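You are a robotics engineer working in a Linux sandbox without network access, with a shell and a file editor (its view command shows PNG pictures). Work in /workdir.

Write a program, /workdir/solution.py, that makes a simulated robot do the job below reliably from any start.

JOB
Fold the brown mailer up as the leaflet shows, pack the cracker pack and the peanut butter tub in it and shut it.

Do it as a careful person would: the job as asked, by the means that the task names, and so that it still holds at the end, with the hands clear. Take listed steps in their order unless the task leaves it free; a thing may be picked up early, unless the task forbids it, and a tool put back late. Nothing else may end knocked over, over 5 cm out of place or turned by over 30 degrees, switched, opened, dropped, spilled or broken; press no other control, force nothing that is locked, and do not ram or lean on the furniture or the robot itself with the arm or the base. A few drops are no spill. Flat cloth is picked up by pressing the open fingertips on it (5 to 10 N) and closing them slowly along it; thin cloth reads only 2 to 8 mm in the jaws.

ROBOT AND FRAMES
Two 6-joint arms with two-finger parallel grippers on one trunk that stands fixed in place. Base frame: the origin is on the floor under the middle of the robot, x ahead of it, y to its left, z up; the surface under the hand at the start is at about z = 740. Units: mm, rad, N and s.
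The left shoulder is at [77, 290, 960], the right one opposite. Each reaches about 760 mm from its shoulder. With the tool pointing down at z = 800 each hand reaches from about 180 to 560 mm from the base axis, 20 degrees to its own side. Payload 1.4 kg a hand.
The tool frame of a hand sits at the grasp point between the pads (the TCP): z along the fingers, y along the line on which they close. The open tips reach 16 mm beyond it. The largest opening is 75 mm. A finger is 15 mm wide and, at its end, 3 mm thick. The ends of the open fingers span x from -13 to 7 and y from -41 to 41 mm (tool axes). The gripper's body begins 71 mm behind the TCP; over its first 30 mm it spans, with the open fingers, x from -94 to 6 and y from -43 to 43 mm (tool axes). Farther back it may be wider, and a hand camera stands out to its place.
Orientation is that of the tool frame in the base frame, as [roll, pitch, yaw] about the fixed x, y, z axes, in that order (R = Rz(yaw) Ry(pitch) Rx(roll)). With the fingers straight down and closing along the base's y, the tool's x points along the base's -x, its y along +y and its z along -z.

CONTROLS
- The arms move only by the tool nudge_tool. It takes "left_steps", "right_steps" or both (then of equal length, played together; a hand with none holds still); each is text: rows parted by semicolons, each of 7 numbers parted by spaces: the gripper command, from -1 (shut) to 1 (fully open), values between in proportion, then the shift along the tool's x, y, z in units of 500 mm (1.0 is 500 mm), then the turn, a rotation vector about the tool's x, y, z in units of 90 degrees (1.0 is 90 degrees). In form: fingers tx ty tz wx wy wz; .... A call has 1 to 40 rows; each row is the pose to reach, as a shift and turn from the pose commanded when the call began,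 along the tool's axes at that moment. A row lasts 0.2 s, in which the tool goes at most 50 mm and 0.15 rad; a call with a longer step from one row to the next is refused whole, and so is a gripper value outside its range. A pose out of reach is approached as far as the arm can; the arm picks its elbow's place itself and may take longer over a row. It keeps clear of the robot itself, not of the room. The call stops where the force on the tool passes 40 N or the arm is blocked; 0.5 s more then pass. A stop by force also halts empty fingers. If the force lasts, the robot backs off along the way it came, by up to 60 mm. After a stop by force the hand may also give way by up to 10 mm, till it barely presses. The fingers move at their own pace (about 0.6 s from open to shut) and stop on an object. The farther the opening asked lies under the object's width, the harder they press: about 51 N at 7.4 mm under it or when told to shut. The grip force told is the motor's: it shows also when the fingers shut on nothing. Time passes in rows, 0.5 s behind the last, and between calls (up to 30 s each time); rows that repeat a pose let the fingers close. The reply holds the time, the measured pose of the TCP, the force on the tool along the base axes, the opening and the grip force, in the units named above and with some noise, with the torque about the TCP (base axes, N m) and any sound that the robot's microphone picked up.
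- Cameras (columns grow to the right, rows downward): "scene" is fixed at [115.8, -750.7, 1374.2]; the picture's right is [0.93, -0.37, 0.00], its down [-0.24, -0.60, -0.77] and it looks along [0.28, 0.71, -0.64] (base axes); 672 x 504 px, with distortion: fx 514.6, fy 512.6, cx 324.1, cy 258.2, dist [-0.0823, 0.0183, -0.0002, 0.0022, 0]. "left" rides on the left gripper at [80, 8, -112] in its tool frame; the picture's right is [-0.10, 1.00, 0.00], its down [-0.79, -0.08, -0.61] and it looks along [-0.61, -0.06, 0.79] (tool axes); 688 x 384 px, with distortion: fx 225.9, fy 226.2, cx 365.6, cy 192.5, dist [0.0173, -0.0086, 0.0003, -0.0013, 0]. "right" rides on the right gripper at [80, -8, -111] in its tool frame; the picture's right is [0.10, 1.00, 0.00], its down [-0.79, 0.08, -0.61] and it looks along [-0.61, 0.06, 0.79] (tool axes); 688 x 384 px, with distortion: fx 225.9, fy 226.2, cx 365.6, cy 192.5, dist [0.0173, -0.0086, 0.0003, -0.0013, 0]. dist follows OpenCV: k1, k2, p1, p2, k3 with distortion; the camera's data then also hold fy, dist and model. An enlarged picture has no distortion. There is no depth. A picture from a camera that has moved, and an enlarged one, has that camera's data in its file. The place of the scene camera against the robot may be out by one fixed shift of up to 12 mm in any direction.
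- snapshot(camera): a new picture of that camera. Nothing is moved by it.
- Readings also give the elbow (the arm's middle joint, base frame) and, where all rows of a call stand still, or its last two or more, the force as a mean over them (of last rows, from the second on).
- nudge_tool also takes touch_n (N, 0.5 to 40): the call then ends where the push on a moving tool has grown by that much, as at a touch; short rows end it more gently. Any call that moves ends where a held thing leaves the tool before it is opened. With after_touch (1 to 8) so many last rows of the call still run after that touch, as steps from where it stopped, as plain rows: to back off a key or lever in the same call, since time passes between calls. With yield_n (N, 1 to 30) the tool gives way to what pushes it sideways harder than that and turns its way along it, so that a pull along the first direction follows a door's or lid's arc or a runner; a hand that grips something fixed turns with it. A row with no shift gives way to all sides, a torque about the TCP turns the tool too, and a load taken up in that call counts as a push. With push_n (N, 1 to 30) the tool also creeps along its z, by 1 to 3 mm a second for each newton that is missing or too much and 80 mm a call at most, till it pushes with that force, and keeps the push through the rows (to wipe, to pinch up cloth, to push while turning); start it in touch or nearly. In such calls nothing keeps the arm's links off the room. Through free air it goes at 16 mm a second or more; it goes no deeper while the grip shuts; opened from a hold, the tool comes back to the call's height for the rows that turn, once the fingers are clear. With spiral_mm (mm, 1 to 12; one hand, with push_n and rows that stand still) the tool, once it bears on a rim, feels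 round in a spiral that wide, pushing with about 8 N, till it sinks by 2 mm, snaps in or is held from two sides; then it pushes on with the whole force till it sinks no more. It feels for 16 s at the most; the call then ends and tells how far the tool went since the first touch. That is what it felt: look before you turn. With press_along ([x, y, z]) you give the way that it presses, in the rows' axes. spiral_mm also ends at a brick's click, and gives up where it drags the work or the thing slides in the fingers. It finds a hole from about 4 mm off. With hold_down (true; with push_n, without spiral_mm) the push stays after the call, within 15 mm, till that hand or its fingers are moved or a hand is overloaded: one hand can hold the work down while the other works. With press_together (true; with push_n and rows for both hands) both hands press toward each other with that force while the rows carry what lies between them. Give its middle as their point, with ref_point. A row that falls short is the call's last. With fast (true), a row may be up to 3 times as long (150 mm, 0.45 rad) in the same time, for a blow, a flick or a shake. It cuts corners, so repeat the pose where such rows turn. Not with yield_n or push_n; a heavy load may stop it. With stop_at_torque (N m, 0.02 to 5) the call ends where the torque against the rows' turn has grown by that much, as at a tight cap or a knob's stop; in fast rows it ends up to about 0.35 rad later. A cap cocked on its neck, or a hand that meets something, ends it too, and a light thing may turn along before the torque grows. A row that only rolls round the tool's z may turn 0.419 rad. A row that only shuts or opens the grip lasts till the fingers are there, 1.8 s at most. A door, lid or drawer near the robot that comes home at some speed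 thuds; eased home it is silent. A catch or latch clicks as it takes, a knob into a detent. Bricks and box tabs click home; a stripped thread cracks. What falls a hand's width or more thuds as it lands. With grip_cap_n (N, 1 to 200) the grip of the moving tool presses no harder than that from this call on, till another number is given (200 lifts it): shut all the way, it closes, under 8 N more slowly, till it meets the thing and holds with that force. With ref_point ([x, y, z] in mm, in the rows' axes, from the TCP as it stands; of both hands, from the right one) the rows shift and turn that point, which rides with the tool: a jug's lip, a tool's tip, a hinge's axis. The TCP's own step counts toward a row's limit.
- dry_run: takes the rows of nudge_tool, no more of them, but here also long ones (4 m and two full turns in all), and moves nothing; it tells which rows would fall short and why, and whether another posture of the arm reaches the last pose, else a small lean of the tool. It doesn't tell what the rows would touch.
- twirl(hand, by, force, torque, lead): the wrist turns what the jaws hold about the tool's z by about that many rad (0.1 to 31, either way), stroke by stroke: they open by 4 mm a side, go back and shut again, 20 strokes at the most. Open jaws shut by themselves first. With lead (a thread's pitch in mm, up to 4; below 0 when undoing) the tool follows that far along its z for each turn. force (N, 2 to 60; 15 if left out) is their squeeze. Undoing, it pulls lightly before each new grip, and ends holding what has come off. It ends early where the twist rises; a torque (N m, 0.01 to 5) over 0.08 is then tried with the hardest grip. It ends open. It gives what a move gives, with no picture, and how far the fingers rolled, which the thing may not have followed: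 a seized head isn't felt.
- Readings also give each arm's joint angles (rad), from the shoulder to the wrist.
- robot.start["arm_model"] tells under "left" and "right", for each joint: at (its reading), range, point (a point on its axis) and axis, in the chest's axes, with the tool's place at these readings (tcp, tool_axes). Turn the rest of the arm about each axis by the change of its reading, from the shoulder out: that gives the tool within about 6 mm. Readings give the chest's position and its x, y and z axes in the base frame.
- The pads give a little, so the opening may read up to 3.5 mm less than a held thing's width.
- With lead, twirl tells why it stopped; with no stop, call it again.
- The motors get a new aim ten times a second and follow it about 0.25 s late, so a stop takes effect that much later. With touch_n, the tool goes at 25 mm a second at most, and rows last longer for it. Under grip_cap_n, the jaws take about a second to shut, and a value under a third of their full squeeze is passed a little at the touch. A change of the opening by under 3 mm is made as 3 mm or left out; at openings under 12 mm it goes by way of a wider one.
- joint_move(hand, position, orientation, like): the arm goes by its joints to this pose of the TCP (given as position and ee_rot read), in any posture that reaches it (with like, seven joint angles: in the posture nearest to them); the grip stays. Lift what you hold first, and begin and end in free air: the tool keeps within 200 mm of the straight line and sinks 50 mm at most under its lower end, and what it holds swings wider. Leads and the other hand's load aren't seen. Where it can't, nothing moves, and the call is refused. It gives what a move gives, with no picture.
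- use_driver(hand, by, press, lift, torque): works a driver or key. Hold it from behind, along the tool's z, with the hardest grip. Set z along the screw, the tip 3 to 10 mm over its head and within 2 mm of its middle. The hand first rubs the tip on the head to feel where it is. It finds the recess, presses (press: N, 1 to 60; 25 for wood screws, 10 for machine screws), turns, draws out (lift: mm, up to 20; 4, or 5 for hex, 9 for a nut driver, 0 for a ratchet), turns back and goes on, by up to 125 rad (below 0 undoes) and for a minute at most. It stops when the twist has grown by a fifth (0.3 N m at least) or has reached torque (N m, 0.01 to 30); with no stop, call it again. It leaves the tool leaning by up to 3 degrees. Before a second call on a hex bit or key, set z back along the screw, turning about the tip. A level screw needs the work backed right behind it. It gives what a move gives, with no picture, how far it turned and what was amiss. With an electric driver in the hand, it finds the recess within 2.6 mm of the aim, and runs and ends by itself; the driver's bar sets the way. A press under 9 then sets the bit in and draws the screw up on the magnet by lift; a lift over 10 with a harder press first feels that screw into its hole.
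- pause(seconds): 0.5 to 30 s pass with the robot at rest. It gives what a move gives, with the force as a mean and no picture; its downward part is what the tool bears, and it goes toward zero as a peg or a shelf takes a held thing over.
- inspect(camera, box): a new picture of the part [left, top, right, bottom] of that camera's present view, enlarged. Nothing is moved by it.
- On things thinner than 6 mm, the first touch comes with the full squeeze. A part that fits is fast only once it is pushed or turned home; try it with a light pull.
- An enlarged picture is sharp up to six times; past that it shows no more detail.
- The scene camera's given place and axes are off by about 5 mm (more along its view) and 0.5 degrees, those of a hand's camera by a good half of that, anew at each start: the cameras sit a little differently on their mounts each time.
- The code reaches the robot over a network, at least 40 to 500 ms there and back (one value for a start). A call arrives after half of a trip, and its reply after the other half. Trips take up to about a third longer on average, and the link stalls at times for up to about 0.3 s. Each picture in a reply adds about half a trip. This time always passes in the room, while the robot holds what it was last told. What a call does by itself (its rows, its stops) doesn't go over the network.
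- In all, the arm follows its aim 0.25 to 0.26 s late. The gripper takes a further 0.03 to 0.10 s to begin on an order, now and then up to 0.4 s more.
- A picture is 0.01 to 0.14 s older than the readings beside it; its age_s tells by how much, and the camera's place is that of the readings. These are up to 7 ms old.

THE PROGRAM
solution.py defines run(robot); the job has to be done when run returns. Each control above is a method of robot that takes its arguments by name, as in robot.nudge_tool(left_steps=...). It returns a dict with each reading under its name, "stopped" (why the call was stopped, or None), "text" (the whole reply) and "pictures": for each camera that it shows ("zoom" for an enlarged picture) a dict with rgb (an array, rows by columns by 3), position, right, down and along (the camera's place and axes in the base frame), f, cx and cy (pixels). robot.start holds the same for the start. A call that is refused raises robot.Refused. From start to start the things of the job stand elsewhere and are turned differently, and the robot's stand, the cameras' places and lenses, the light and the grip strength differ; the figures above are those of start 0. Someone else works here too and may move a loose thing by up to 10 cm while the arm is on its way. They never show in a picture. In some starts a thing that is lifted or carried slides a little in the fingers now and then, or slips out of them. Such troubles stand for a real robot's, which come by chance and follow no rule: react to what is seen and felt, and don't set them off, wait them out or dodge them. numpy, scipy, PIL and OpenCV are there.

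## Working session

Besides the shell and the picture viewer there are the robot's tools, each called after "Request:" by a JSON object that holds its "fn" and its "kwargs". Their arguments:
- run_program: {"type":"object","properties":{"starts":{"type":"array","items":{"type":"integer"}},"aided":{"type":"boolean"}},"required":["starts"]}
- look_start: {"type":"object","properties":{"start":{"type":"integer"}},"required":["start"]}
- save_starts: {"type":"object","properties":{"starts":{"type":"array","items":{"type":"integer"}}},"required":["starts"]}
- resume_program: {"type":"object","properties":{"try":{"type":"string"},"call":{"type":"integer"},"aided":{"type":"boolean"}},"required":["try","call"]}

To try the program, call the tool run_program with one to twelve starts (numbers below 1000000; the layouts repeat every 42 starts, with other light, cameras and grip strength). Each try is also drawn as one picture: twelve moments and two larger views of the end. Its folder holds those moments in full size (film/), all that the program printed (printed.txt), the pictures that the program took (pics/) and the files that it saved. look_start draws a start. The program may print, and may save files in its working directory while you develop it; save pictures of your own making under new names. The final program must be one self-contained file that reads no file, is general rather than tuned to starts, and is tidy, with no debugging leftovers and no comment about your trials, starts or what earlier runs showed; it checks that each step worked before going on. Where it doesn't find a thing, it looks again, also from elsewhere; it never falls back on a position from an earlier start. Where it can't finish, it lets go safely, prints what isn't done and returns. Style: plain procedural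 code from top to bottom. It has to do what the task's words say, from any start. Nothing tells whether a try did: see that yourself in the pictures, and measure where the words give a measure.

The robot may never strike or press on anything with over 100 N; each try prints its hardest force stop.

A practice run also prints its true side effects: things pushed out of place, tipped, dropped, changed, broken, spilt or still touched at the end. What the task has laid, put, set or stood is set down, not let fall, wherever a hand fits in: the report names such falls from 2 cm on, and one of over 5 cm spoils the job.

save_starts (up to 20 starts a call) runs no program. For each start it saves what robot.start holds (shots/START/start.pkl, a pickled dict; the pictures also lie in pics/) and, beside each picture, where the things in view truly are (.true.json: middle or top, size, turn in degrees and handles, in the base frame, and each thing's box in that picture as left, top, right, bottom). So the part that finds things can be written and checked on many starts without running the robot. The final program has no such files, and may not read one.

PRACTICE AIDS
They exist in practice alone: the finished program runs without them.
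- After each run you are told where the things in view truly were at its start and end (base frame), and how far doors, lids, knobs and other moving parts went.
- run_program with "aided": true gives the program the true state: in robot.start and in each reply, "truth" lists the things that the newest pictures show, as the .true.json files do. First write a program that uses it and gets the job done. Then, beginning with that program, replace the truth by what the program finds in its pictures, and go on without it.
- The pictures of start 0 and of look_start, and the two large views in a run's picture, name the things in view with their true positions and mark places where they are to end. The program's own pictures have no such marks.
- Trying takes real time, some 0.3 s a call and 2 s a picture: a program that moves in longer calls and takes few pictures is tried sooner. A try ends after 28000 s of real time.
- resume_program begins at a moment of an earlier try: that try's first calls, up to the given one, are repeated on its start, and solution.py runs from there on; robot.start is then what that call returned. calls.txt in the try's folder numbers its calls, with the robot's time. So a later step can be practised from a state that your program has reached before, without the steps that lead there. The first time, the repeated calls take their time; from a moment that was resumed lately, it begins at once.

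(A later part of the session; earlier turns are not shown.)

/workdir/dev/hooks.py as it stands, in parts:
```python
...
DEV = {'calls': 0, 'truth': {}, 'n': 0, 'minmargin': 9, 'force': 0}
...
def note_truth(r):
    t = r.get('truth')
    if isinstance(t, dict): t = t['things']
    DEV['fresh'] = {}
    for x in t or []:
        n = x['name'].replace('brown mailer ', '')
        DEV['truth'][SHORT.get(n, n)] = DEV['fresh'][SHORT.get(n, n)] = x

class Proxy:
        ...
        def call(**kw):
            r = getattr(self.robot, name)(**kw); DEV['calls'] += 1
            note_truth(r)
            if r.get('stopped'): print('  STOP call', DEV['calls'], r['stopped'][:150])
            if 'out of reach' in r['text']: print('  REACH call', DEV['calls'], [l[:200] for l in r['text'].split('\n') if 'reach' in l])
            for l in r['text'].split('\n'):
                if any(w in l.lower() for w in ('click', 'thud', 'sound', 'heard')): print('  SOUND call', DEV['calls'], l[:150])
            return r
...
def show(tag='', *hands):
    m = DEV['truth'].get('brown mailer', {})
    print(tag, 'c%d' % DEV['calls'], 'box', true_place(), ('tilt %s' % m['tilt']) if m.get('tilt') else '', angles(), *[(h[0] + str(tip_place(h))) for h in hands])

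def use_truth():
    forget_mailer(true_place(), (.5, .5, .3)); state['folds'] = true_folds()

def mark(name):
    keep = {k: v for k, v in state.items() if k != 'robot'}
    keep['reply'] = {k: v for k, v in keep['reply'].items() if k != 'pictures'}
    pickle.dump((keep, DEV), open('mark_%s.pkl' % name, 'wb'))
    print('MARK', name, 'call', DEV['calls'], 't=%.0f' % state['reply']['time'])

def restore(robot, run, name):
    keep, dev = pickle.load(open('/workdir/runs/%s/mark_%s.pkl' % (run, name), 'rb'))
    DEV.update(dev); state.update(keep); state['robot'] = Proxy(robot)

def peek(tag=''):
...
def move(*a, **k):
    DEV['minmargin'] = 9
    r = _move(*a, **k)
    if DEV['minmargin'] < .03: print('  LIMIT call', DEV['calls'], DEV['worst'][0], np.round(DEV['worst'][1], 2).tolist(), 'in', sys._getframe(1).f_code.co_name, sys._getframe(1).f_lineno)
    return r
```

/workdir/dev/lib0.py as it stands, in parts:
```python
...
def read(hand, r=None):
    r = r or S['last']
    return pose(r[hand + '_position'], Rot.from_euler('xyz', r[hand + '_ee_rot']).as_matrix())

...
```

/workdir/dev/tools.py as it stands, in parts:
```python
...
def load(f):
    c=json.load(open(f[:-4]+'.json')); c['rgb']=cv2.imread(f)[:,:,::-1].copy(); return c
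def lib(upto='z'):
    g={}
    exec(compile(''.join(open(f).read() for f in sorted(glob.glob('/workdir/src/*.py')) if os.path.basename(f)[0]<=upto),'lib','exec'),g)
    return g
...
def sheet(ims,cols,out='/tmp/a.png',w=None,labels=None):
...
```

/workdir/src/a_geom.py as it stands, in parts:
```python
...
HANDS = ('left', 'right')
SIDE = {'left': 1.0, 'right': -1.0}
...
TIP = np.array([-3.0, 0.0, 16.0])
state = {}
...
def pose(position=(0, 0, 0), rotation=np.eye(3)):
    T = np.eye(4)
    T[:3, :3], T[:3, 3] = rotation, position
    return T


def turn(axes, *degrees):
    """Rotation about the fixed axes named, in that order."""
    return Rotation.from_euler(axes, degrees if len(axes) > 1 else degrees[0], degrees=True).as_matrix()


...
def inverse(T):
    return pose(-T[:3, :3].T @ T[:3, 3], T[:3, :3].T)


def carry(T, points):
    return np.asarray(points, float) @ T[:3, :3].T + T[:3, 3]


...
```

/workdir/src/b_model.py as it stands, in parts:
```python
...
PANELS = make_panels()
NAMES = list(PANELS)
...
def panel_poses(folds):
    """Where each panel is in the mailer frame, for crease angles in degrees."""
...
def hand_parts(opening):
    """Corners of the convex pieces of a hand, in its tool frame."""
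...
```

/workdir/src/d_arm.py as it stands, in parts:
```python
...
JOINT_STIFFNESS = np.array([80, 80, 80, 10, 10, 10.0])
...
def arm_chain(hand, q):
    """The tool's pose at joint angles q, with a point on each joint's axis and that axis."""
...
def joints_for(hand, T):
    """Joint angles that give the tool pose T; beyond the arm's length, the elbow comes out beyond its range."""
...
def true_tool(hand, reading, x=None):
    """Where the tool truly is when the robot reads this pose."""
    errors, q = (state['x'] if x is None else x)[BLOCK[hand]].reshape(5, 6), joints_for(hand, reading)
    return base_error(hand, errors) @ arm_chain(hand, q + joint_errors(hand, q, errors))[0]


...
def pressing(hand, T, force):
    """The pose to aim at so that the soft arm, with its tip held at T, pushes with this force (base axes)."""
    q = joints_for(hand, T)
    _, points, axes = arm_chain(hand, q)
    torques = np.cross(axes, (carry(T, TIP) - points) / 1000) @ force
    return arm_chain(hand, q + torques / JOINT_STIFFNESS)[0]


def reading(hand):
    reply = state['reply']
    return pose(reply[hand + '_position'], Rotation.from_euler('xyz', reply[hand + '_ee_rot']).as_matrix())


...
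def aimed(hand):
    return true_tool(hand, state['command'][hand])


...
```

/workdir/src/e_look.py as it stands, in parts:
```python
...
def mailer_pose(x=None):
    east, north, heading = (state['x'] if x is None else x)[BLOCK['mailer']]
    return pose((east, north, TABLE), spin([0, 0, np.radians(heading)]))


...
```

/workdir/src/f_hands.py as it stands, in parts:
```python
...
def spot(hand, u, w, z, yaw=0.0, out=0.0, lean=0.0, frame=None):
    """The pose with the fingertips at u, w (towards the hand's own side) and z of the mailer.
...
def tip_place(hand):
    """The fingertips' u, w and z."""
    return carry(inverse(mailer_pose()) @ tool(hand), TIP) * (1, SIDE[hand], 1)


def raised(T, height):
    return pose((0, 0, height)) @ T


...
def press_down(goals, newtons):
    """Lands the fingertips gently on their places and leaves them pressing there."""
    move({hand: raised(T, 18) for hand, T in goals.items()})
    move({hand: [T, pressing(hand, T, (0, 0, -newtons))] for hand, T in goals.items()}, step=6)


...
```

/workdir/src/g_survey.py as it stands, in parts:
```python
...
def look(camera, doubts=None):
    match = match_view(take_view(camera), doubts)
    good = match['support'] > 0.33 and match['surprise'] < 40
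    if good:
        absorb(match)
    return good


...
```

```bash
cd /workdir; cat src/f_hands.py src/g_survey.py dev/hooks.py dev/e1.py dev/build.sh
```

```text
# ---------------------------------------------------------------- hand poses and plain moves

def other(hand):
    return HANDS[1 - HANDS.index(hand)]


def spot(hand, u, w, z, yaw=0.0, out=0.0, lean=0.0, frame=None):
    """The pose with the fingertips at u, w (towards the hand's own side) and z of the mailer.

    In degrees: yaw turns the fingers' heel inwards, out tips the hand to its own side, lean tips it to the robot.
    """
    s = SIDE[hand]
    R = turn('zyx', -s * yaw, -lean, -s * out) @ DOWN
    return (mailer_pose() if frame is None else frame) @ pose(np.array([u, s * w, z]) - R @ TIP, R)


def tip_place(hand):
    """The fingertips' u, w and z."""
    return carry(inverse(mailer_pose()) @ tool(hand), TIP) * (1, SIDE[hand], 1)


def raised(T, height):
    return pose((0, 0, height)) @ T


def within_reach(hand, T):
    """T, tipped about the fingertips towards the shoulder as far as the arm needs."""
    tip = carry(T, TIP)
    axis = np.cross(tip - (60, 300 * SIDE[hand], 0), (0, 0, 1))
    for degrees in range(0, 50, 3):
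        tipped = pose(tip, spin(np.radians(degrees) * axis / np.linalg.norm(axis))) @ pose(-tip) @ T
        if joint_margin(hand, tipped) > 0.12:
            break
    return tipped


def parked(hand):
    return spot(hand, 300, 330, 150, yaw=30, frame=pose((0, 0, TABLE)))


def press_down(goals, newtons):
    """Lands the fingertips gently on their places and leaves them pressing there."""
    move({hand: raised(T, 18) for hand, T in goals.items()})
    move({hand: [T, pressing(hand, T, (0, 0, -newtons))] for hand, T in goals.items()}, step=6)


def lift_off(goals, height=25):
    move({hand: [T, raised(T, height)] for hand, T in goals.items()}, step=12)

# ---------------------------------------------------------------- finding and placing the blank

def look(camera, doubts=None):
    match = match_view(take_view(camera), doubts)
    good = match['support'] > 0.33 and match['surprise'] < 40
    if good:
        absorb(match)
    return good


def find_blank():
    table = pose((0, 0, TABLE))
    for x, y, yaw in ((330, 130, 35), (300, 200, 60), (380, 110, 15)):
        move({hand: spot(hand, x, y, 170, yaw, frame=table) for hand in HANDS}, grip=0)
        views = [take_view(camera) for camera in HANDS]
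        match, place = max((search_blank(view) for view in views), key=lambda pair: pair[0]['score'])
        forget_mailer(place, (18, 18, 5))
        absorb(match)
        checks = [match_view(view) for view in views]
        if min(check['support'] for check in checks) > 0.3:
            for view in views:
                absorb(match_view(view))
            return
        state['x'][:60], state['P'] = np.r_[ARM_MEAN, ARM_MEAN], np.diag(np.r_[ARM_SPREAD, ARM_SPREAD, np.ones(9)] ** 2)
    raise Failure('the mailer was not found')


def survey(poses):
    """Looks at the flat blank from several poses, which also tells how far off the arms' readings are."""
    for u, w, z, yaw, out, lean in poses:
        frame = pose(mailer_pose()[:3, 3])
        move({hand: within_reach(hand, spot(hand, u, w, z, yaw, out, lean, frame)) for hand in HANDS})
        for hand in HANDS:
            look(hand)


def slide_mailer(goal, holds, newtons=4.0):
    """Drags the mailer under both hands' fingertips to goal (x, y, turn)."""
    start = state['x'][BLOCK['mailer']].copy()
    frames = [pose((x, y, TABLE), turn('z', heading)) for x, y, heading in np.linspace(start, goal, 6)]
    paths = {}
    for hand in HANDS:
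        u, w, yaw, out = holds
        places = [carry(frame, (u, SIDE[hand] * w, CARD)) for frame in frames]
        paths[hand] = [within_reach(hand, spot(hand, 0, 0, 0, yaw, out, frame=pose(place))) for place in places]
    move({hand: raised(path[0], 60) for hand, path in paths.items()})
    press_down({hand: path[0] for hand, path in paths.items()}, newtons)
    pulls = {hand: carry(path[-1], TIP) - carry(path[-2], TIP) for hand, path in paths.items()}
    move({hand: [pressing(hand, T, newtons * (0.6 * pulls[hand] / (np.linalg.norm(pulls[hand]) + 0.5) - (0, 0, 1)))
                 for T in path[1:]] for hand, path in paths.items()}, step=12)
    tips = [carry(tool(hand), TIP) for hand in HANDS]
    lift_off({hand: tool(hand) for hand in HANDS}, 60)
    across = tips[0] - tips[1]
    heading = np.arctan2(-across[0], across[1])
    centre = np.mean(tips, 0)[:2] - holds[0] * np.array([np.cos(heading), np.sin(heading)])
    forget_mailer((*centre, np.degrees(heading)), (7, 7, 2.5))

# ================================================================ development only
import pickle, os, time, sys
np.set_printoptions(precision=1, suppress=True, linewidth=220)
DEV = {'calls': 0, 'truth': {}, 'n': 0, 'minmargin': 9, 'force': 0}
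SHORT = {'front wall': 'front', 'back wall': 'back', 'lid': 'lid', 'tuck flap': 'flap'}
for _h in HANDS:
    SHORT.update({_h + ' front ear': _h + ' front ear', _h + ' back ear': _h + ' back ear', _h + ' outer wall': _h + ' outer',
                  _h + ' wall top': _h + ' top', _h + ' inner wall': _h + ' inner', _h + ' lid wing': _h + ' wing'})
ABBR = {n: (n[0].upper() if n != 'flap' else 'T') if ' ' not in n else ''.join(w[0] for w in n.split()) for n in NAMES[1:]}

def note_truth(r):
    t = r.get('truth')
    if isinstance(t, dict): t = t['things']
    DEV['fresh'] = {}
    for x in t or []:
        n = x['name'].replace('brown mailer ', '')
        DEV['truth'][SHORT.get(n, n)] = DEV['fresh'][SHORT.get(n, n)] = x

class Proxy:
    def __init__(self, robot):
        self.robot = robot; self.start = robot.start; self.Refused = robot.Refused; note_truth(robot.start)
    def __getattr__(self, name):
        def call(**kw):
            r = getattr(self.robot, name)(**kw); DEV['calls'] += 1
            note_truth(r)
            if r.get('stopped'): print('  STOP call', DEV['calls'], r['stopped'][:150])
            if 'out of reach' in r['text']: print('  REACH call', DEV['calls'], [l[:200] for l in r['text'].split('\n') if 'reach' in l])
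            for l in r['text'].split('\n'):
                if any(w in l.lower() for w in ('click', 'thud', 'sound', 'heard')): print('  SOUND call', DEV['calls'], l[:150])
            return r
        return call

def true_folds():
    return {n: DEV['truth'][n]['now'] for n in NAMES[1:] if n in DEV['truth']}

def true_place():
    m = DEV['truth'].get('brown mailer')
    return np.array([m['centre'][0], m['centre'][1], (m['yaw'] + 270) % 360 - 180]) if m else np.full(3, np.nan)

def angles():
    return ' '.join('%s%s%.0f' % (ABBR[n], '=' if n in DEV['fresh'] else '~', a) for n, a in true_folds().items() if abs(a) >= 1.5)

def show(tag='', *hands):
    m = DEV['truth'].get('brown mailer', {})
    print(tag, 'c%d' % DEV['calls'], 'box', true_place(), ('tilt %s' % m['tilt']) if m.get('tilt') else '', angles(), *[(h[0] + str(tip_place(h))) for h in hands])

def use_truth():
    forget_mailer(true_place(), (.5, .5, .3)); state['folds'] = true_folds()

def mark(name):
    keep = {k: v for k, v in state.items() if k != 'robot'}
    keep['reply'] = {k: v for k, v in keep['reply'].items() if k != 'pictures'}
    pickle.dump((keep, DEV), open('mark_%s.pkl' % name, 'wb'))
    print('MARK', name, 'call', DEV['calls'], 't=%.0f' % state['reply']['time'])

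def restore(robot, run, name):
    keep, dev = pickle.load(open('/workdir/runs/%s/mark_%s.pkl' % (run, name), 'rb'))
    DEV.update(dev); state.update(keep); state['robot'] = Proxy(robot)

def peek(tag=''):
    if 'scene' not in DEV:
        c = state['robot'].snapshot(camera='scene')['pictures']['scene']; DEV['scene'] = {k: v for k, v in c.items() if k != 'rgb'}
    c = DEV['scene']
    p = carry(mailer_pose(), (20, 0, 70)) - c['position']; z = p @ c['along']
    x, y, w = c['cx'] + c['f'] * (p @ c['right']) / z, c['cy'] + c['f'] * (p @ c['down']) / z, c['f'] * 270 / z
    state['robot'].inspect(camera='scene', box=[int(max(0, x - w)), int(max(0, y - .75 * w)), int(min(672, x + w)), int(min(504, y + .75 * w))])
    show('PEEK ' + tag)

def overlay(view, T, folds):
    im = view['rgb'].copy(); hid = view['hidden'] > .5; im[hid] = im[hid] * .7 + np.array([0, 0, 60])
    e = edges_in_view(view, T, folds)
    if len(e[0]):
        for p, q in zip(place_edges(view, e, T, folds)[2], edge_support(view, T, folds)[0]):
            cv2.circle(im, (int(p[0] * 16), int(p[1] * 16)), 12, (0, 255, 0) if q > .4 else (255, 0, 255), -1, cv2.LINE_AA, 4)
    return im

_open_view, _absorb, _match_view, _reading_for, _move = open_view, absorb, match_view, reading_for, move
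def open_view(picture, camera):
    view = _open_view(picture, camera); view['call'] = DEV['calls']
    keep = {k: v for k, v in state.items() if k != 'robot'}
    keep['reply'] = {k: v for k, v in keep['reply'].items() if k != 'pictures'}
    pickle.dump((keep, camera, DEV['truth'], list(DEV['fresh'])), open('view_%03d.pkl' % DEV['calls'], 'wb'))
    return view

def match_view(view, *a, **k):
    m = _match_view(view, *a, **k); m['view'] = view
    return m

def report(m, tag):
    v = m['view']; tf = true_folds()
    cv2.imwrite('fit_%03d.jpg' % v['call'], overlay(v, m['pose'], m['folds'])[:, :, ::-1])
    if DEV.get('quiet') and tag == 'ok': return
    print('  look %d %s %s sup %.2f surp %.0f est-true' % (v['call'], v['camera'], tag, m['support'], m['surprise']), state['x'][66:] - true_place(),
          ' '.join('%s=%.0f(%.0f)' % (ABBR[n], m['folds'][n], tf.get(n, np.nan)) for n in m['doubts']))

def absorb(m):
    _absorb(m); report(m, 'ok')

def reading_for(hand, T):
    DEV['minmargin'] = min(DEV['minmargin'], joint_margin(hand, T))
    if DEV['minmargin'] == joint_margin(hand, T): DEV['worst'] = (hand, joints_for(hand, T))
    return _reading_for(hand, T)

def move(*a, **k):
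    DEV['minmargin'] = 9
    r = _move(*a, **k)
    if DEV['minmargin'] < .03: print('  LIMIT call', DEV['calls'], DEV['worst'][0], np.round(DEV['worst'][1], 2).tolist(), 'in', sys._getframe(1).f_code.co_name, sys._getframe(1).f_lineno)
    return r

def run(robot):
    restore(robot,'020_start16','ear')
    h='right'
    H2=spot('left',-45,92,3,0,45)
    H=spot('left',0,0,3,80,10,22)
    move({'left':[H2,raised(H2,30),raised(H,30)]})
    press_down({'left':H},18); show('hold','left')
    def P(w,z,out,inward=0,down=0,u=93):
        return pressing(h,spot(h,u,w,z,0,out),mailer_pose()[:3,:3]@(0,-SIDE[h]*inward,-down))
    move({h:[P(170,4,55,u=108),P(140,4,55,u=110),P(112,4,55,u=112)]},step=8); show('in',h)
    move({h:[P(104,5,55,u=112)]},step=8); show('in',h)
    def arc(a,w=88,r=47,out=55):
        a=np.radians(a); return spot(h,66.5+r*np.cos(a)+7*np.sin(a),w,1.5+r*np.sin(a)-4*np.cos(a),0,out)
    def lag(): return carry(inverse(mailer_pose())@aimed(h),TIP)*(1,-1,1)-tip_place(h)
    for a,b,w in ((12,20,100),(25,35,96),(40,55,90),(60,80,88),(85,100,88),(105,115,88)):
        move({'right':[arc(c,w) for c in np.linspace(a,b,2)]},step=8); show('arc %d %s'%(b,lag()),'right')
    peek()
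    mark('b125')
    move({'right':[arc(c) for c in (100,80,60,40)]+[P(200,40,55,u=120)]},step=15); show('released','right')
    peek()
    mark('back')
#!/bin/bash
cd /workdir; cat src/*.py dev/hooks.py dev/${1:-e1}.py > solution.py; python3 -c "import ast;ast.parse(open('solution.py').read())"
```

```bash
cd /workdir; ls runs/021_start16 runs/021_start16/pics runs/021_start16/film; cat runs/021_start16/printed.txt; ls start0/pics pics; cat start0/pics/000_scene.true.json 2>/dev/null | head -c 3000
```

```text
runs/021_start16:
calls.txt
film
film.png
mark_b125.pkl
mark_back.pkl
pics
printed.txt
solution.py

runs/021_start16/film:
00_35s.png
01_43s.png
02_43s.png
03_49s.png
04_55s.png
05_62s.png
06_62s.png
07_70s.png
08_75s.png
09_77s.png
10_77s.png
11_81s.png

runs/021_start16/pics:
061_scene.json
061_scene.png
062_zoom.json
062_zoom.png
064_zoom.json
064_zoom.png
hold c38 box [333. -42.  -7.]  rbe=14 l[-2.9  0.6  3.2]
in c39 box [333. -42.  -7.]  rbe=44 r[114.8 117.3   3.7]
in c40 box [333. -42.  -7.]  rbe=50 r[114.4 109.4   3.5]
arc 20 [-0.5 -7.3  8.7] c41 box [333. -42.  -7.]  rbe=53 r[113.6 107.3   5.1]
arc 35 [ -2.8 -12.2  16.1] c42 box [333. -42.  -7.]  B=4 rbe=55 r[111.8 108.2   9.1]
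arc 55 [ -9.4 -18.8  23.8] c43 box [333. -42.  -7.]  B=6 rbe=59 r[108.6 108.8  14. ]
arc 80 [-3.4 -6.5  6.8] c44 box [333. -42.  -7.]  rbe=107 r[84.9 94.5 40.3]
arc 100 [-1.8 -6.   5.7] c45 box [333. -42.  -7.]  rbe=106 r[67.1 94.  42.8]
arc 115 [-2.3 -4.1  4.8] c46 box [333. -42.  -7.]  rbe=94 r[55.3 92.1 41. ]
PEEK  c48 box [333. -42.  -7.]  rbe=94
MARK b125 call 48 t=77
released c49 box [341. -42.  -2.]  rbe=47 r[119.4 199.2  43.3]
PEEK  c50 box [341. -42.  -2.]  rbe=47
MARK back call 50 t=81
pics:

start0/pics:
000_left.json
000_left.png
000_right.json
000_right.png
000_scene.json
000_scene.png
```

View /workdir/start0/pics/000_scene.png

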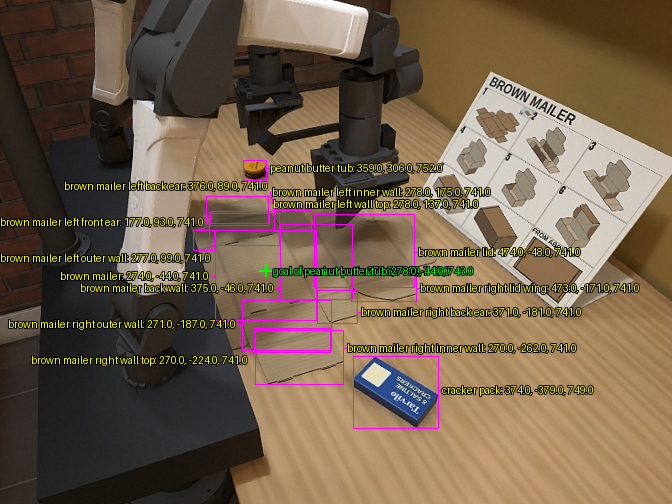

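View /workdir/runs/021_start16/film.png

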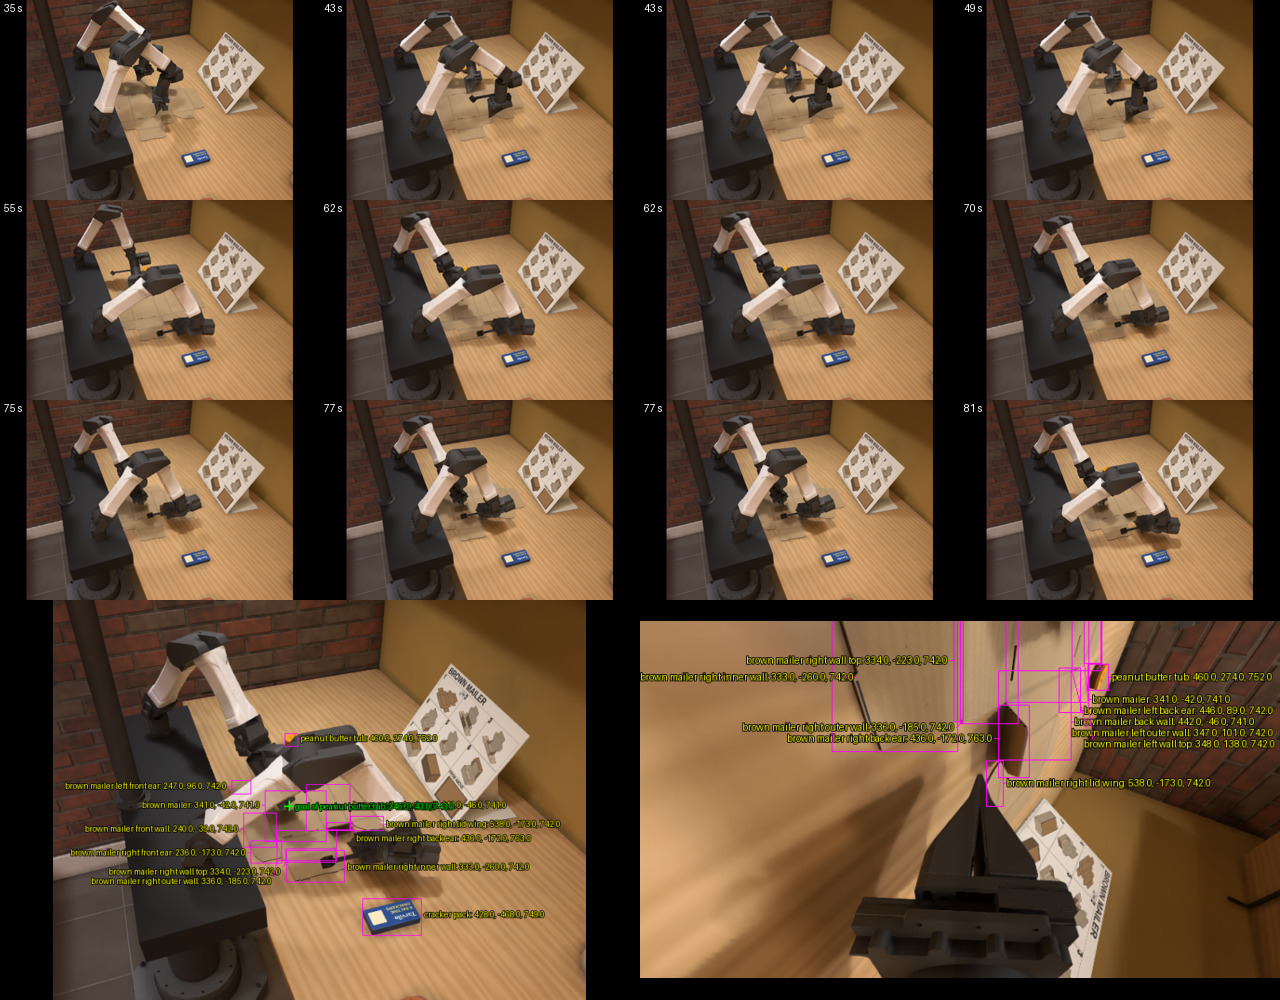

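```bash
cd /workdir; cat dev/tools.py dev/mont.py; python3 -c "
import pickle
k,d=pickle.load(open('runs/021_start16/mark_back.pkl','rb'))
for n in ('brown mailer','right back ear','lid','cracker pack','peanut butter tub'): print(n,d['truth'].get(n))
print([n for n in d['truth']])
print(k['reply']['text'])
"; cat runs/020_start16/solution.py | sed -n '/^def run/,$p'
```

```text
import sys,json,pickle,glob,os
import numpy as np,cv2
np.set_printoptions(precision=1,suppress=True,linewidth=220)
def load(f):
    c=json.load(open(f[:-4]+'.json')); c['rgb']=cv2.imread(f)[:,:,::-1].copy(); return c
def lib(upto='z'):
    g={}
    exec(compile(''.join(open(f).read() for f in sorted(glob.glob('/workdir/src/*.py')) if os.path.basename(f)[0]<=upto),'lib','exec'),g)
    return g
def overlay(g,view,T,folds,scale=1,color=None):
    im=cv2.resize(view['rgb'],None,fx=scale,fy=scale,interpolation=cv2.INTER_CUBIC)
    hid=cv2.resize(view['hidden'],None,fx=scale,fy=scale,interpolation=cv2.INTER_NEAREST)>.5; im[hid]=im[hid]*.7+np.array([0,0,60])
    e=g['edges_in_view'](view,T,folds)
    if len(e[0]):
        w=g['place_edges'](view,e,T,folds)[2]
        s=g['edge_support'](view,T,folds)[0]
        for p,q in zip((w+.5)*scale-.5,s): cv2.circle(im,(int(p[0]*16),int(p[1]*16)),14,color or ((0,255,0) if q>.4 else (255,0,255)),-1,cv2.LINE_AA,4)
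    return im
def sheet(ims,cols,out='/tmp/a.png',w=None,labels=None):
    if w: ims=[cv2.resize(i,(w,int(i.shape[0]*w/i.shape[1])),interpolation=cv2.INTER_AREA) for i in ims]
    H=max(i.shape[0] for i in ims);W=max(i.shape[1] for i in ims)
    M=np.zeros((H*((len(ims)+cols-1)//cols),W*cols,3),np.uint8)
    for k,i in enumerate(ims):
        i=np.ascontiguousarray(i)
        if labels: cv2.putText(i,str(labels[k]),(4,16),0,.5,(0,255,255),1,cv2.LINE_AA)
        M[H*(k//cols):H*(k//cols)+i.shape[0],W*(k%cols):W*(k%cols)+i.shape[1]]=i
    cv2.imwrite(out,M[:,:,::-1])
def truebox(g,things):
    t={x['name']:x for x in things}
    m=t['brown mailer']; c=np.array(m['centre'][:2]); yaw=m['yaw']+90
    return g['pose']([c[0],c[1],740],g['turn']('z',yaw))
import sys
from PIL import Image, ImageDraw
def mont(files,cols,out='/tmp/a.png',w=None):
    ims=[Image.open(f).convert('RGB') for f in files]
    if w: ims=[i.resize((w,int(i.height*w/i.width)),Image.LANCZOS) for i in ims]
    W=max(i.width for i in ims);H=max(i.height for i in ims)
    M=Image.new('RGB',(W*cols,H*((len(ims)+cols-1)//cols)))
    for k,(i,f) in enumerate(zip(ims,files)):
        ImageDraw.Draw(i).text((3,3),f.split('/')[-1][:-4],fill=(0,255,0))
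        M.paste(i,(W*(k%cols),H*(k//cols)))
    M.save(out)
if __name__=='__main__':
    mont(sys.argv[3:],int(sys.argv[1]),w=int(sys.argv[2]) or None)
brown mailer {'name': 'brown mailer', 'centre': [341.0, -42.0, 741.0], 'size': [216.0, 133.0, 3.0], 'yaw': -92.0, 'tilt': 0, 'foot_top_z': [740.0, 743.0]}
right back ear {'name': 'brown mailer right back ear', 'centre': [436.0, -172.0, 763.0], 'handles': [[431.0, -188.0, 781.0]], 'moves': 'turns', 'axis': [-1.0, 0.04, 0.0], 'pivot': [439.0, -151.0, 741.0], 'now': 46.8, 'shut_open': [90.0, 0.0]}
lid {'name': 'brown mailer lid', 'centre': [531.0, -67.0, 742.0], 'moves': 'turns', 'axis': [-0.12, -0.99, 0.0], 'pivot': [467.0, -59.0, 742.0], 'now': -0.8, 'shut_open': [90.0, 0.0]}
cracker pack {'name': 'cracker pack', 'centre': [428.0, -468.0, 749.0], 'size': [112.0, 56.0, 19.0], 'yaw': 176.0, 'tilt': 0, 'foot_top_z': [740.0, 759.0]}
peanut butter tub {'name': 'peanut butter tub', 'centre': [460.0, 274.0, 752.0], 'size': [52.0, 52.0, 24.0], 'yaw': -111.0, 'tilt': 0, 'foot_top_z': [740.0, 764.0]}
['brown mailer', 'cracker pack', 'inside', 'peanut butter tub', 'left front ear', 'left outer', 'left top', 'left inner', 'front', 'right outer', 'right back ear', 'left back ear', 'right top', 'right inner', 'right front ear', 'back', 'lid', 'right wing', 'left wing']
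time: 81.2
left_position: [322.9, -49.9, 761.9]
left_ee_rot: [2.77, 0.277, 1.599]
left_wrist_force: [0.9, -1.5, 16.8]
left_wrist_torque: [0.12, -0.11, 0.03]
left_opening: 0.0
left_grip_force: 42.3
left_joint angles: [1.049, 0.702, 0.0, 1.854, 0.169, 1.772, -0.483]
left_elbow: [155.0, 135.1, 1162.2]
right_position: [419.7, -268.2, 791.8]
right_ee_rot: [2.161, 0.033, 3.021]
right_wrist_force: [-4.0, 4.1, 2.1]
right_wrist_torque: [0.0, 0.01, -0.08]
right_opening: 0.0
right_grip_force: 42.1
right_joint angles: [-0.279, 0.892, 0.0, 1.646, 0.806, 0.604, -0.283]
right_elbow: [277.1, -362.0, 1125.8]
right joints allow a turn about the tool's z of: [2.443, -1.745]
chest position: [-0.0, -0.1, 960.0]
chest axes: [[1.0, 0.0, 0.0002], [0.0, 1.0, 0.0], [-0.0002, 0.0, 1.0]]
def run(robot):
    restore(robot,'014_start16','flat')
    H=spot('left',50,92,3,0,45)
    move({'left':raised(H,50),'right':spot('right',100,190,60,0,0)})
    press_down({'left':H},18)
    h='right'
    def P(w,z,out,inward=0,down=0,u=93):
        return pressing(h,spot(h,u,w,z,0,out),mailer_pose()[:3,:3]@(0,-SIDE[h]*inward,-down))
    move({h:P(178,15,0)})
    move({h:[P(178,0,0,0,3),P(168,0,0,6.5,3)]},step=6); show('edge',h)
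    E=lambda a,f=5: P(106.5+61.5*np.cos(np.radians(a)),61.5*np.sin(np.radians(a)),0,f*np.cos(np.radians(a)),f*np.sin(np.radians(a)))
    move({h:[E(a) for a in (0,10,20,30)]},step=6); show('up',h)
    move({h:[E(a) for a in (40,50)]},step=6); show('up',h)
    H2=spot('left',-45,92,3,0,45)
    move({h:[E(50,0),P(175,50,0),P(185,15,55,u=108)],'left':[H,raised(H,15),raised(H2,15)]},step=15); show('rel',h)
    press_down({'left':H2},14)
    mark('ear')
    move({h:[P(170,4,55,u=108),P(140,4,55,u=110),P(112,4,55,u=112)]},step=8); show('in',h)
    move({h:[P(104,5,55,u=112)]},step=8); show('in',h)
    def arc(a,w=88,r=47,out=55):
        a=np.radians(a); return spot(h,66.5+r*np.cos(a)+7*np.sin(a),w,1.5+r*np.sin(a)-4*np.cos(a),0,out)
    for a,b,w in ((12,20,100),(25,35,96),(40,55,90),(60,80,88),(85,100,88),(105,125,88)):
        move({'right':[arc(c,w) for c in np.linspace(a,b,2)]},step=8); show('arc %d'%b,'right')
    peek()
    mark('b125')
    move({'left':[H2,spot('left',-50,110,15,0,45),spot('left',-50,230,60,0,45)]},step=15); show('free','right')
    for a,b in ((135,150),(160,175),(180,190)):
        move({'right':[arc(c) for c in np.linspace(a,b,3)]},step=8); show('arc %d'%b,'right')
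    peek()
    move({'right':[arc(c) for c in (160,130,100,70)]+[spot(h,120,220,60,0,55)]},step=15); show('released','right')
    peek()
    mark('back')
```

```bash
cd /workdir; python3 - <<'E'
s=open('dev/hooks.py').read()
s=s.replace("""            note_truth(r)
            if r.get('stopped')""","""            note_truth(r); trace(r)
            if r.get('stopped')""")
s+='''
def trace(r):
    if 'left_position' in r: DEV['last'] = {k: v for k, v in r.items() if k.startswith(('left_', 'right_'))}
    if 'last' not in DEV: return
    r = DEV['last']
    T = {h: true_tool(h, pose(r[h + '_position'], Rotation.from_euler('xyz', r[h + '_ee_rot']).as_matrix())) for h in HANDS}
    with open('trace.pkl', 'ab') as f:
        pickle.dump((DEV['calls'], DEV['truth'], list(DEV['fresh']), T, {h: r[h + '_opening'] for h in HANDS}, state['x'][66:].copy()), f)

def lag(h):
    return (carry(inverse(mailer_pose()) @ aimed(h), TIP) * (1, SIDE[h], 1) - tip_place(h))

def push(h):
    """Force at the tip (mailer axes u, w, z) reckoned from the joints' lag."""
    q = joints_for(h, reading(h)); T, p, ax = arm_chain(h, q)
    J = np.cross(ax, (carry(T, TIP) - p) / 1000); tau = JOINT_STIFFNESS * (joints_for(h, state['command'][h]) - q)
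    W = 1 / np.array([.2, .45, .25, .03, .05, .04])
    return mailer_pose()[:3, :3].T @ np.linalg.lstsq(J * W[:, None], tau * W, rcond=None)[0] * (1, SIDE[h], 1)

def showf(tag, h):
    show(tag, h); print('      lag', lag(h), 'F', push(h))
'''
open('dev/hooks.py','w').write(s)
E
cat > dev/draw.py <<'E'
"""python3 dev/draw.py RUN call[,call..] [views]  -> /tmp/a.png (true state from several sides)"""
import sys; sys.path.insert(0,'/workdir/dev')
from tools import *
from scipy.spatial import ConvexHull
g=lib('f'); globals().update({k:v for k,v in g.items() if not k.startswith('__')})
VIEWS={'r':(-90,8),'l':(90,8),'f':(180,12),'t':(180,89.9),'q':(-135,30),'p':(135,30),'b':(-40,30)}
def faces_of(T,folds,tools,openings,goods=()):
    F=[]; P=panel_poses(folds)
    for k,n in enumerate(NAMES):
        o=np.array(PANELS[n][3],float); A=T@P[n]
        lo,hi=carry(A,np.c_[o,np.zeros(len(o))]),carry(A,np.c_[o,np.full(len(o),3.)])
        tint=np.array([0,0,0]) if ' ' not in n else np.array([0,35,0]) if 'ear' in n else np.array([0,0,70]) if 'wing' in n else np.array([25,0,0])
        F+=[(lo,np.array([190,120,50])+tint),(hi,np.array([200,185,160])+tint)]+[(np.array([lo[i-1],lo[i],hi[i],hi[i-1]]),np.array([70,40,10])) for i in range(len(o))]
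    def solid(p,c):
        h=ConvexHull(p,qhull_options='QJ'); F.extend((p[s],np.array(c)) for s in h.simplices)
    for h,A in tools.items():
        for p in hand_parts(openings[h]): solid(carry(A,p),(90,130,220) if h=='left' else (220,90,90))
    for p,c in goods: solid(p,c)
    return F
def render(F,az,el,centre,scale=.85,size=(420,300)):
    az,el=np.radians([az,el]); d=np.array([np.cos(az)*np.cos(el),np.sin(az)*np.cos(el),np.sin(el)])
    r=np.array([-np.sin(az),np.cos(az),0]); up=np.cross(d,r); W,H=size[0]*2,size[1]*2
    im=np.full((H,W,3),245,np.uint8); Z=np.full((H,W),-1e9,np.float32); I=np.zeros((H,W),np.int32)
    for k,(p,c) in enumerate(F):
        q=np.c_[(p-centre)@r*scale*2+W/2,-(p-centre)@up*scale*2+H/2,(p-centre)@d]
        n=np.cross(p-p[0],np.roll(p,-1,0)-p[0]).sum(0); n/=np.linalg.norm(n)+1e-9
        if abs(n@d)<2e-3: continue
        x0,y0=np.clip(q[:,:2].min(0).astype(int),0,(W,H)); x1,y1=np.clip(q[:,:2].max(0).astype(int)+2,0,(W,H))
        if x1<=x0 or y1<=y0: continue
        m=np.zeros((y1-y0,x1-x0),np.uint8); cv2.fillPoly(m,[np.int32((q[:,:2]-(x0,y0))*8)],1,shift=3)
        a=np.linalg.lstsq(np.c_[q[:,:2],np.ones(len(q))],q[:,2],rcond=None)[0]
        z=np.clip(a[0]*np.arange(x0,x1)[None]+a[1]*np.arange(y0,y1)[:,None]+a[2],q[:,2].min(),q[:,2].max())
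        w=(m>0)&(z>Z[y0:y1,x0:x1]); Z[y0:y1,x0:x1][w]=z[w]
        im[y0:y1,x0:x1][w]=np.clip(c*(.6+.45*abs(n@(.6*d+.5*up+.3*r))),0,255)
    return cv2.resize(im,size,interpolation=cv2.INTER_AREA)
PIV={'front':(-66.5,0),'back':(66.5,0),'lid':(135.5,0),'flap':(264,0)}
for h,s in SIDE.items(): PIV.update({h+' outer':(0,s*108.3),h+' top':(0,s*177.3),h+' inner':(0,s*184.1),h+' front ear':(-101,s*105),h+' back ear':(101,s*105)})
def true_scene(truth,fresh):
    folds={n:truth[n]['now'] for n in NAMES[1:] if n in truth}; m=truth['brown mailer']
    T=pose((*m['centre'][:2],740),turn('z',m['yaw']+90))
    if m.get('tilt') or 'brown mailer' not in fresh:
        P=panel_poses(folds); ns=[n for n in PIV if n in fresh]
        if len(ns)>=4:
            a=np.array([carry(P[n],(*PIV[n],1.5)) for n in ns]); b=np.array([truth[n]['pivot'] for n in ns])
            R=Rotation.align_vectors(b-b.mean(0),a-a.mean(0))[0].as_matrix(); T=pose(b.mean(0)-R@a.mean(0),R)
    goods=[]
    for n,c in (('cracker pack',(30,60,160)),('peanut butter tub',(240,140,20))):
        if n in truth:
            t=truth[n]; s=np.array(t['size'])/2
            p=np.array([(a,b,z) for a in(-1,1) for b in(-1,1) for z in(-1,1)] if 'pack' in n else [(np.cos(a),np.sin(a),z) for a in np.arange(12)*np.pi/6 for z in(-1,1)])*s
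            goods.append((carry(pose(t['centre'],turn('z',t['yaw'])),p),c))
    return T,folds,goods
def read_trace(run):
    out={}; f=open(glob.glob('/workdir/runs/%s*/trace.pkl'%run)[0],'rb')
    while True:
        try: t=pickle.load(f); out[t[0]]=t
        except EOFError: return out
if __name__=='__main__':
    tr=read_trace(sys.argv[1]); views=sys.argv[3] if len(sys.argv)>3 else 'rq'; scale=float(sys.argv[4]) if len(sys.argv)>4 else .8; ims=[];lab=[]
    for c in map(int,sys.argv[2].split(',')):
        _,truth,fresh,tools,op,_=tr[c]; T,folds,goods=true_scene(truth,fresh); F=faces_of(T,folds,tools,op,goods)
        for v in views: ims.append(render(F,*VIEWS[v],carry(T,eval(sys.argv[5]) if len(sys.argv)>5 else (50,0,90)),scale)); lab.append('%d %s'%(c,v))
    sheet(ims,len(views) if len(views)>1 else 3,labels=lab)
E
cat > dev/e1.py <<'E'

def run(robot):
    restore(robot,'014_start16','flat'); use_truth()
    h='right'
    H=spot('left',0,0,3,80,10,22)
    move({'left':raised(H,50),'right':spot('right',200,190,60,0,0)})
    press_down({'left':H},18)
    M=mailer_pose()[:3,:3]
    yaw=70
    n=np.array([.94,.335])
    def P(a,off=0,radial=0,down=0):
        a=np.radians(a); e=np.array([249,117.])+n*(3+off)
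        r=e[0]-66.5
        T=spot(h,66.5+r*np.cos(a),e[1],r*np.sin(a),yaw,0)
        return pressing(h,T,M@(-radial*n[0]*np.cos(a),radial*n[1],-down-radial*n[0]*np.sin(a)))
    for y in (70,-110): print(y,joints_for(h,spot(h,262,120,0,y,0)).round(2).tolist())
    move({h:raised(P(0,10),20)})
    move({h:[P(0,10,0,3),P(0,0,6.5,3)]},step=6); showf('edge',h)
    for a,b in ((0,5),(10,15),(20,30),(40,50)):
        move({h:[P(a,0,5),P(b,0,5)]},step=6); showf('up %d'%b,h)
    mark('up')
E
dev/build.sh; python3 - <<'E'
import sys; sys.path.insert(0,'/workdir/dev')
from tools import *
g=lib('f'); globals().update(g)
state['x']=np.zeros(69); state['x'][66:]=(332,-42,-7)
for y in (70,-110,-70):
  for z in (0,50,100,150): print(y,z,joints_for('right',spot('right',262,120,z,y,0)).round(2).tolist())
E
```

```text
70 0 [0.26, 1.5, -1.16, 2.8, 1.57, -0.84]
70 50 [0.26, 1.41, -1.2, 2.93, 1.57, -0.84]
70 100 [0.26, 1.32, -1.29, 3.11, 1.57, -0.84]
70 150 [0.26, 1.24, -1.41, 3.31, 1.57, -0.84]
-110 0 [0.14, 1.16, 0.94, 1.05, 1.57, 2.18]
-110 50 [0.14, 1.09, 0.86, 1.19, 1.57, 2.18]
-110 100 [0.14, 1.07, 0.7, 1.37, 1.57, 2.18]
-110 150 [0.14, 1.2, -1.02, 2.96, 1.57, 2.18]
-70 0 [0.13, 1.38, 0.49, 1.27, 1.57, 1.47]
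-70 50 [0.13, 1.4, -1.01, 2.75, 1.57, 1.47]
-70 100 [0.13, 1.31, -1.1, 2.93, 1.57, 1.47]
-70 150 [0.13, 1.22, -1.22, 3.14, 1.57, 1.47]
```

```bash
cd /workdir; cat > dev/e1.py <<'E'

def run(robot):
    restore(robot,'014_start16','flat'); use_truth()
    h='right'
    H=spot('left',205,50,3,30,15,15)
    move({'left':raised(H,50),'right':spot('right',205,190,60,0,0)})
    press_down({'left':H},16)
    def P(w,z,out,inward=0,down=0,u=205,yaw=0):
        return pressing(h,spot(h,u,w,z,yaw,out),mailer_pose()[:3,:3]@(0,-SIDE[h]*inward,-down))
    move({h:P(168,15,0)})
    move({h:[P(168,0,0,0,3),P(158,0,0,6.5,3)]},step=6); showf('edge',h)
    E=lambda a,f=5: P(98.5+60*np.cos(np.radians(a)),60*np.sin(np.radians(a)),0,f*np.cos(np.radians(a)),f*np.sin(np.radians(a)))
    move({h:[E(a) for a in (0,10,20,30)]},step=6); showf('up',h)
    move({h:[E(a) for a in (40,50)]},step=6); showf('up',h)
    H2=spot('left',20,0,3,60,25,15)
    move({h:[E(50,0),P(170,50,0),P(180,15,55)],'left':[H,raised(H,25),raised(H2,25)]},step=15); show('rel',h)
    press_down({'left':H2},14); use_truth()
    mark('wing')
    for w in (165,140,120,100,80):
        move({h:[P(w,4,55,u=200)]},step=8); showf('in %d'%w,h)
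    def arc(a,r,w=78,out=55,yaw=0):
        a=np.radians(a); return spot(h,66.5+r*np.cos(a)+6*np.sin(a),w,1.5+r*np.sin(a)-4*np.cos(a),yaw,out)
    for a,r in ((10,130),(20,120),(35,105),(50,90),(70,75),(90,62)):
        move({h:arc(a,r)},step=8); showf('arc %d'%a,h)
    mark('b90')
E
dev/build.sh
```

```text
(no output)
```

Request:
{"fn": "resume_program", "kwargs": {"try": "014_start16", "call": 25, "aided": true}}

```text
start 16: the program ran to its end; ended at 76 s after 21 calls; force stops 0; side effects: taster is still touched; picture: runs/022_start16/film.png
truly, at the start (base frame, mm): brown mailer middle [317.0, -63.0, 741.0], turned -121.0 degrees; cracker pack middle [428.0, -468.0, 749.0], turned 176.0 degrees; brown mailer inside top [321.0, -65.0, 743.0], turned -121.0 degrees; peanut butter tub middle [460.0, 274.0, 752.0], turned -111.0 degrees; brown mailer left front ear middle [302.0, 104.0, 741.0], turned to -0.0 degrees (shut 90.0, open 0.0); brown mailer left outer wall middle [392.0, 60.0, 741.0], turned to 0.0 degrees (shut 90.0, open 0.0); brown mailer left wall top middle [411.0, 92.0, 741.0], turned to 0.0 degrees (shut 90.0, open 0.0); brown mailer left inner wall middle [431.0, 124.0, 741.0], turned to 0.0 degrees (shut 90.0, open 0.0); brown mailer front wall middle [231.0, -10.0, 741.0], turned to 0.0 degrees (shut 90.0, open 0.0); brown mailer right outer wall middle [243.0, -185.0, 741.0], turned to 0.0 degrees (shut 90.0, open 0.0); brown mailer right back ear middle [333.0, -230.0, 741.0], turned to 0.0 degrees (shut 90.0, open 0.0); brown mailer left back ear middle [473.0, 1.0, 741.0], turned to 0.0 degrees (shut 90.0, open 0.0); brown mailer right wall top middle [223.0, -217.0, 741.0], turned to 0.0 degrees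 (shut 90.0, open 0.0); brown mailer right inner wall middle [204.0, -249.0, 741.0], turned to 0.0 degrees (shut 90.0, open 0.0); brown mailer right front ear middle [162.0, -126.0, 741.0], turned to -0.0 degrees (shut 90.0, open 0.0); brown mailer back wall middle [404.0, -115.0, 741.0], turned to -0.0 degrees (shut 90.0, open 0.0)
truly, at the end (base frame, mm): brown mailer middle [332.0, -36.0, 741.0], turned -90.0 degrees; cracker pack middle [428.0, -468.0, 749.0], turned 176.0 degrees; brown mailer inside top [336.0, -36.0, 743.0], turned -90.0 degrees; brown mailer right back ear middle [432.0, -171.0, 742.0], turned to 0.1 degrees (shut 90.0, open 0.0); brown mailer back wall middle [433.0, -36.0, 741.0], turned to 0.0 degrees (shut 90.0, open 0.0); brown mailer right outer wall middle [332.0, -179.0, 742.0], turned to 0.0 degrees (shut 90.0, open 0.0); brown mailer right wall top middle [332.0, -217.0, 742.0], turned to 0.1 degrees (shut 90.0, open 0.0); brown mailer front wall middle [231.0, -36.0, 742.0], turned to 0.0 degrees (shut 90.0, open 0.0); brown mailer right inner wall middle [332.0, -254.0, 742.0], turned to 0.0 degrees (shut 90.0, open 0.0); brown mailer left outer wall middle [331.0, 107.0, 742.0], turned to 0.1 degrees (shut 90.0, open 0.0); brown mailer left back ear middle [431.0, 99.0, 742.0], turned to 0.0 degrees (shut 90.0, open 0.0); brown mailer right lid wing middle [534.0, -159.0, 741.0], turned to 0.0 degrees (shut 90.0, open 0.0); brown mailer right front ear middle [232.0, -171.0, 742.0], turned to 0.0 degrees (shut 90.0, open 0.0); brown mailer lid middle [532.0, -36.0, 741.0], turned to -0.0 degrees (shut 90.0, open 0.0); brown mailer left wall top middle [331.0, 145.0, 742.0], turned to 0.3 degrees (shut 90.0, open 0.0); brown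 mailer left front ear middle [232.0, 99.0, 742.0], turned to 0.0 degrees (shut 90.0, open 0.0)
truly, parts that move: brown mailer left front ear turns from 90 (shut) to 0 (open) degrees: -0 at the start, -0 to -0 on the way, 0 at the end; brown mailer left outer wall turns from 90 (shut) to 0 (open) degrees: 0 at the start, 0 to 0.1 on the way, 0.1 at the end; brown mailer left wall top turns from 90 (shut) to 0 (open) degrees: 0 at the start, 0 to 0.3 on the way, 0.3 at the end; brown mailer left inner wall turns from 90 (shut) to 0 (open) degrees: 0 at the start, 0 to 0 on the way, -0 at the end; brown mailer front wall turns from 90 (shut) to 0 (open) degrees: 0 at the start, 0 to 0 on the way, 0 at the end; brown mailer right outer wall turns from 90 (shut) to 0 (open) degrees: 0 at the start, 0 to 0 on the way, 0 at the end; brown mailer right back ear turns from 90 (shut) to 0 (open) degrees: 0 at the start, 0 to 0.1 on the way, 0.1 at the end; brown mailer left back ear turns from 90 (shut) to 0 (open) degrees: 0 at the start, 0 to 0 on the way, 0 at the end
edge c30 box [332. -42.  -7.]   r[203.5 148.8   0.6]
      lag [  1.3 -30.3  -5.5] F [ 0.4 -5.1 -3.5]
up c31 box [332. -42.  -7.]   r[201.8 135.3  17.4]
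      lag [  3.1 -11.1   7.2] F [ 0.2 -1.7  1.4]
up c32 box [332. -42.  -7.]   r[205.  119.9  34.2]
      lag [-1.2 -1.6  1. ] F [-0.3 -0.   1.5]
rel c33 box [332. -42.  -7.]   r[204.4 178.8  15.9]
MARK wing call 35 t=62
in 165 c36 box [332. -42.  -7.]   r[200.5 169.1   3.7]
      lag [-0.5 -4.1  0.3] F [ 0.2 -1.5 -0.6]
in 140 c37 box [332. -42.  -7.]   r[202.9 148.7   3.3]
      lag [-2.9 -8.7  0.7] F [-0.2 -2.8 -1.2]
in 120 c38 box [333. -40.  -5.]   r[207.5 139.5   4.3]
      lag [ -7.5 -19.5  -0.3] F [ 0.5 -7.1 -3.6]
in 100 c39 box [332. -37.  -2.]   r[215.2 123.1   4.8]
      lag [-15.2 -23.1  -0.8] F [-0.5 -7.6 -3. ]
in 80 c40 box [332. -36.   0.]   r[209.7  84.8   7.1]
      lag [-9.7 -4.8 -3.1] F [-1.  -1.2  0.4]
arc 10 c41 box [332. -36.   0.]   r[197.   81.1  13.9]
      lag [-1.5 -3.1  6.2] F [-0.5 -0.3  0.9]
arc 20 c42 box [332. -36.   0.]   r[182.   82.4  33.3]
      lag [-0.7 -4.4  5.5] F [-0.1 -1.   0.5]
arc 35 c43 box [332. -36.   0.]   r[157.3  81.5  53.2]
      lag [-1.3 -3.5  5.2] F [-0.  -1.   0.4]
arc 50 c44 box [332. -36.   0.]   r[130.6  80.4  63.1]
      lag [-1.6 -2.4  4.8] F [-0.3 -0.4  0.6]
arc 70 c45 box [332. -36.   0.]   r[99.1 81.5 66.7]
      lag [-1.3 -3.5  3.9] F [-0.2 -1.3 -0. ]
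arc 90 c46 box [332. -36.   0.]   r[74.1 80.4 59.8]
      lag [-1.6 -2.4  3.7] F [-0.3 -0.9  0.1]
MARK b90 call 46 t=76
```

```bash
cd /workdir; cat > dev/e1.py <<'E'

def run(robot):
    restore(robot,'014_start16','flat')
    h='right'
    H=spot('left',205,50,3,30,15,15)
    move({'left':raised(H,50),'right':spot('right',205,180,50,0,0)})
    look('right'); look('left')
    press_down({'left':H},16)
    def P(w,z,out,inward=0,down=0,u=205,yaw=0):
        return pressing(h,spot(h,u,w,z,yaw,out),mailer_pose()[:3,:3]@(0,-SIDE[h]*inward,-down))
    move({h:P(168,15,0)})
    move({h:[P(168,0,0,0,3)]},step=6); showf('land',h)
    for f in (2,4,6,8,10):
        move({h:[P(158,0,0,f,3)]},step=6); showf('edge %d'%f,h)
    state['robot'].inspect(camera='right',box=[266,120,466,270])
    peek()
    mark('edge')
E
dev/build.sh
```

```text
(no output)
```

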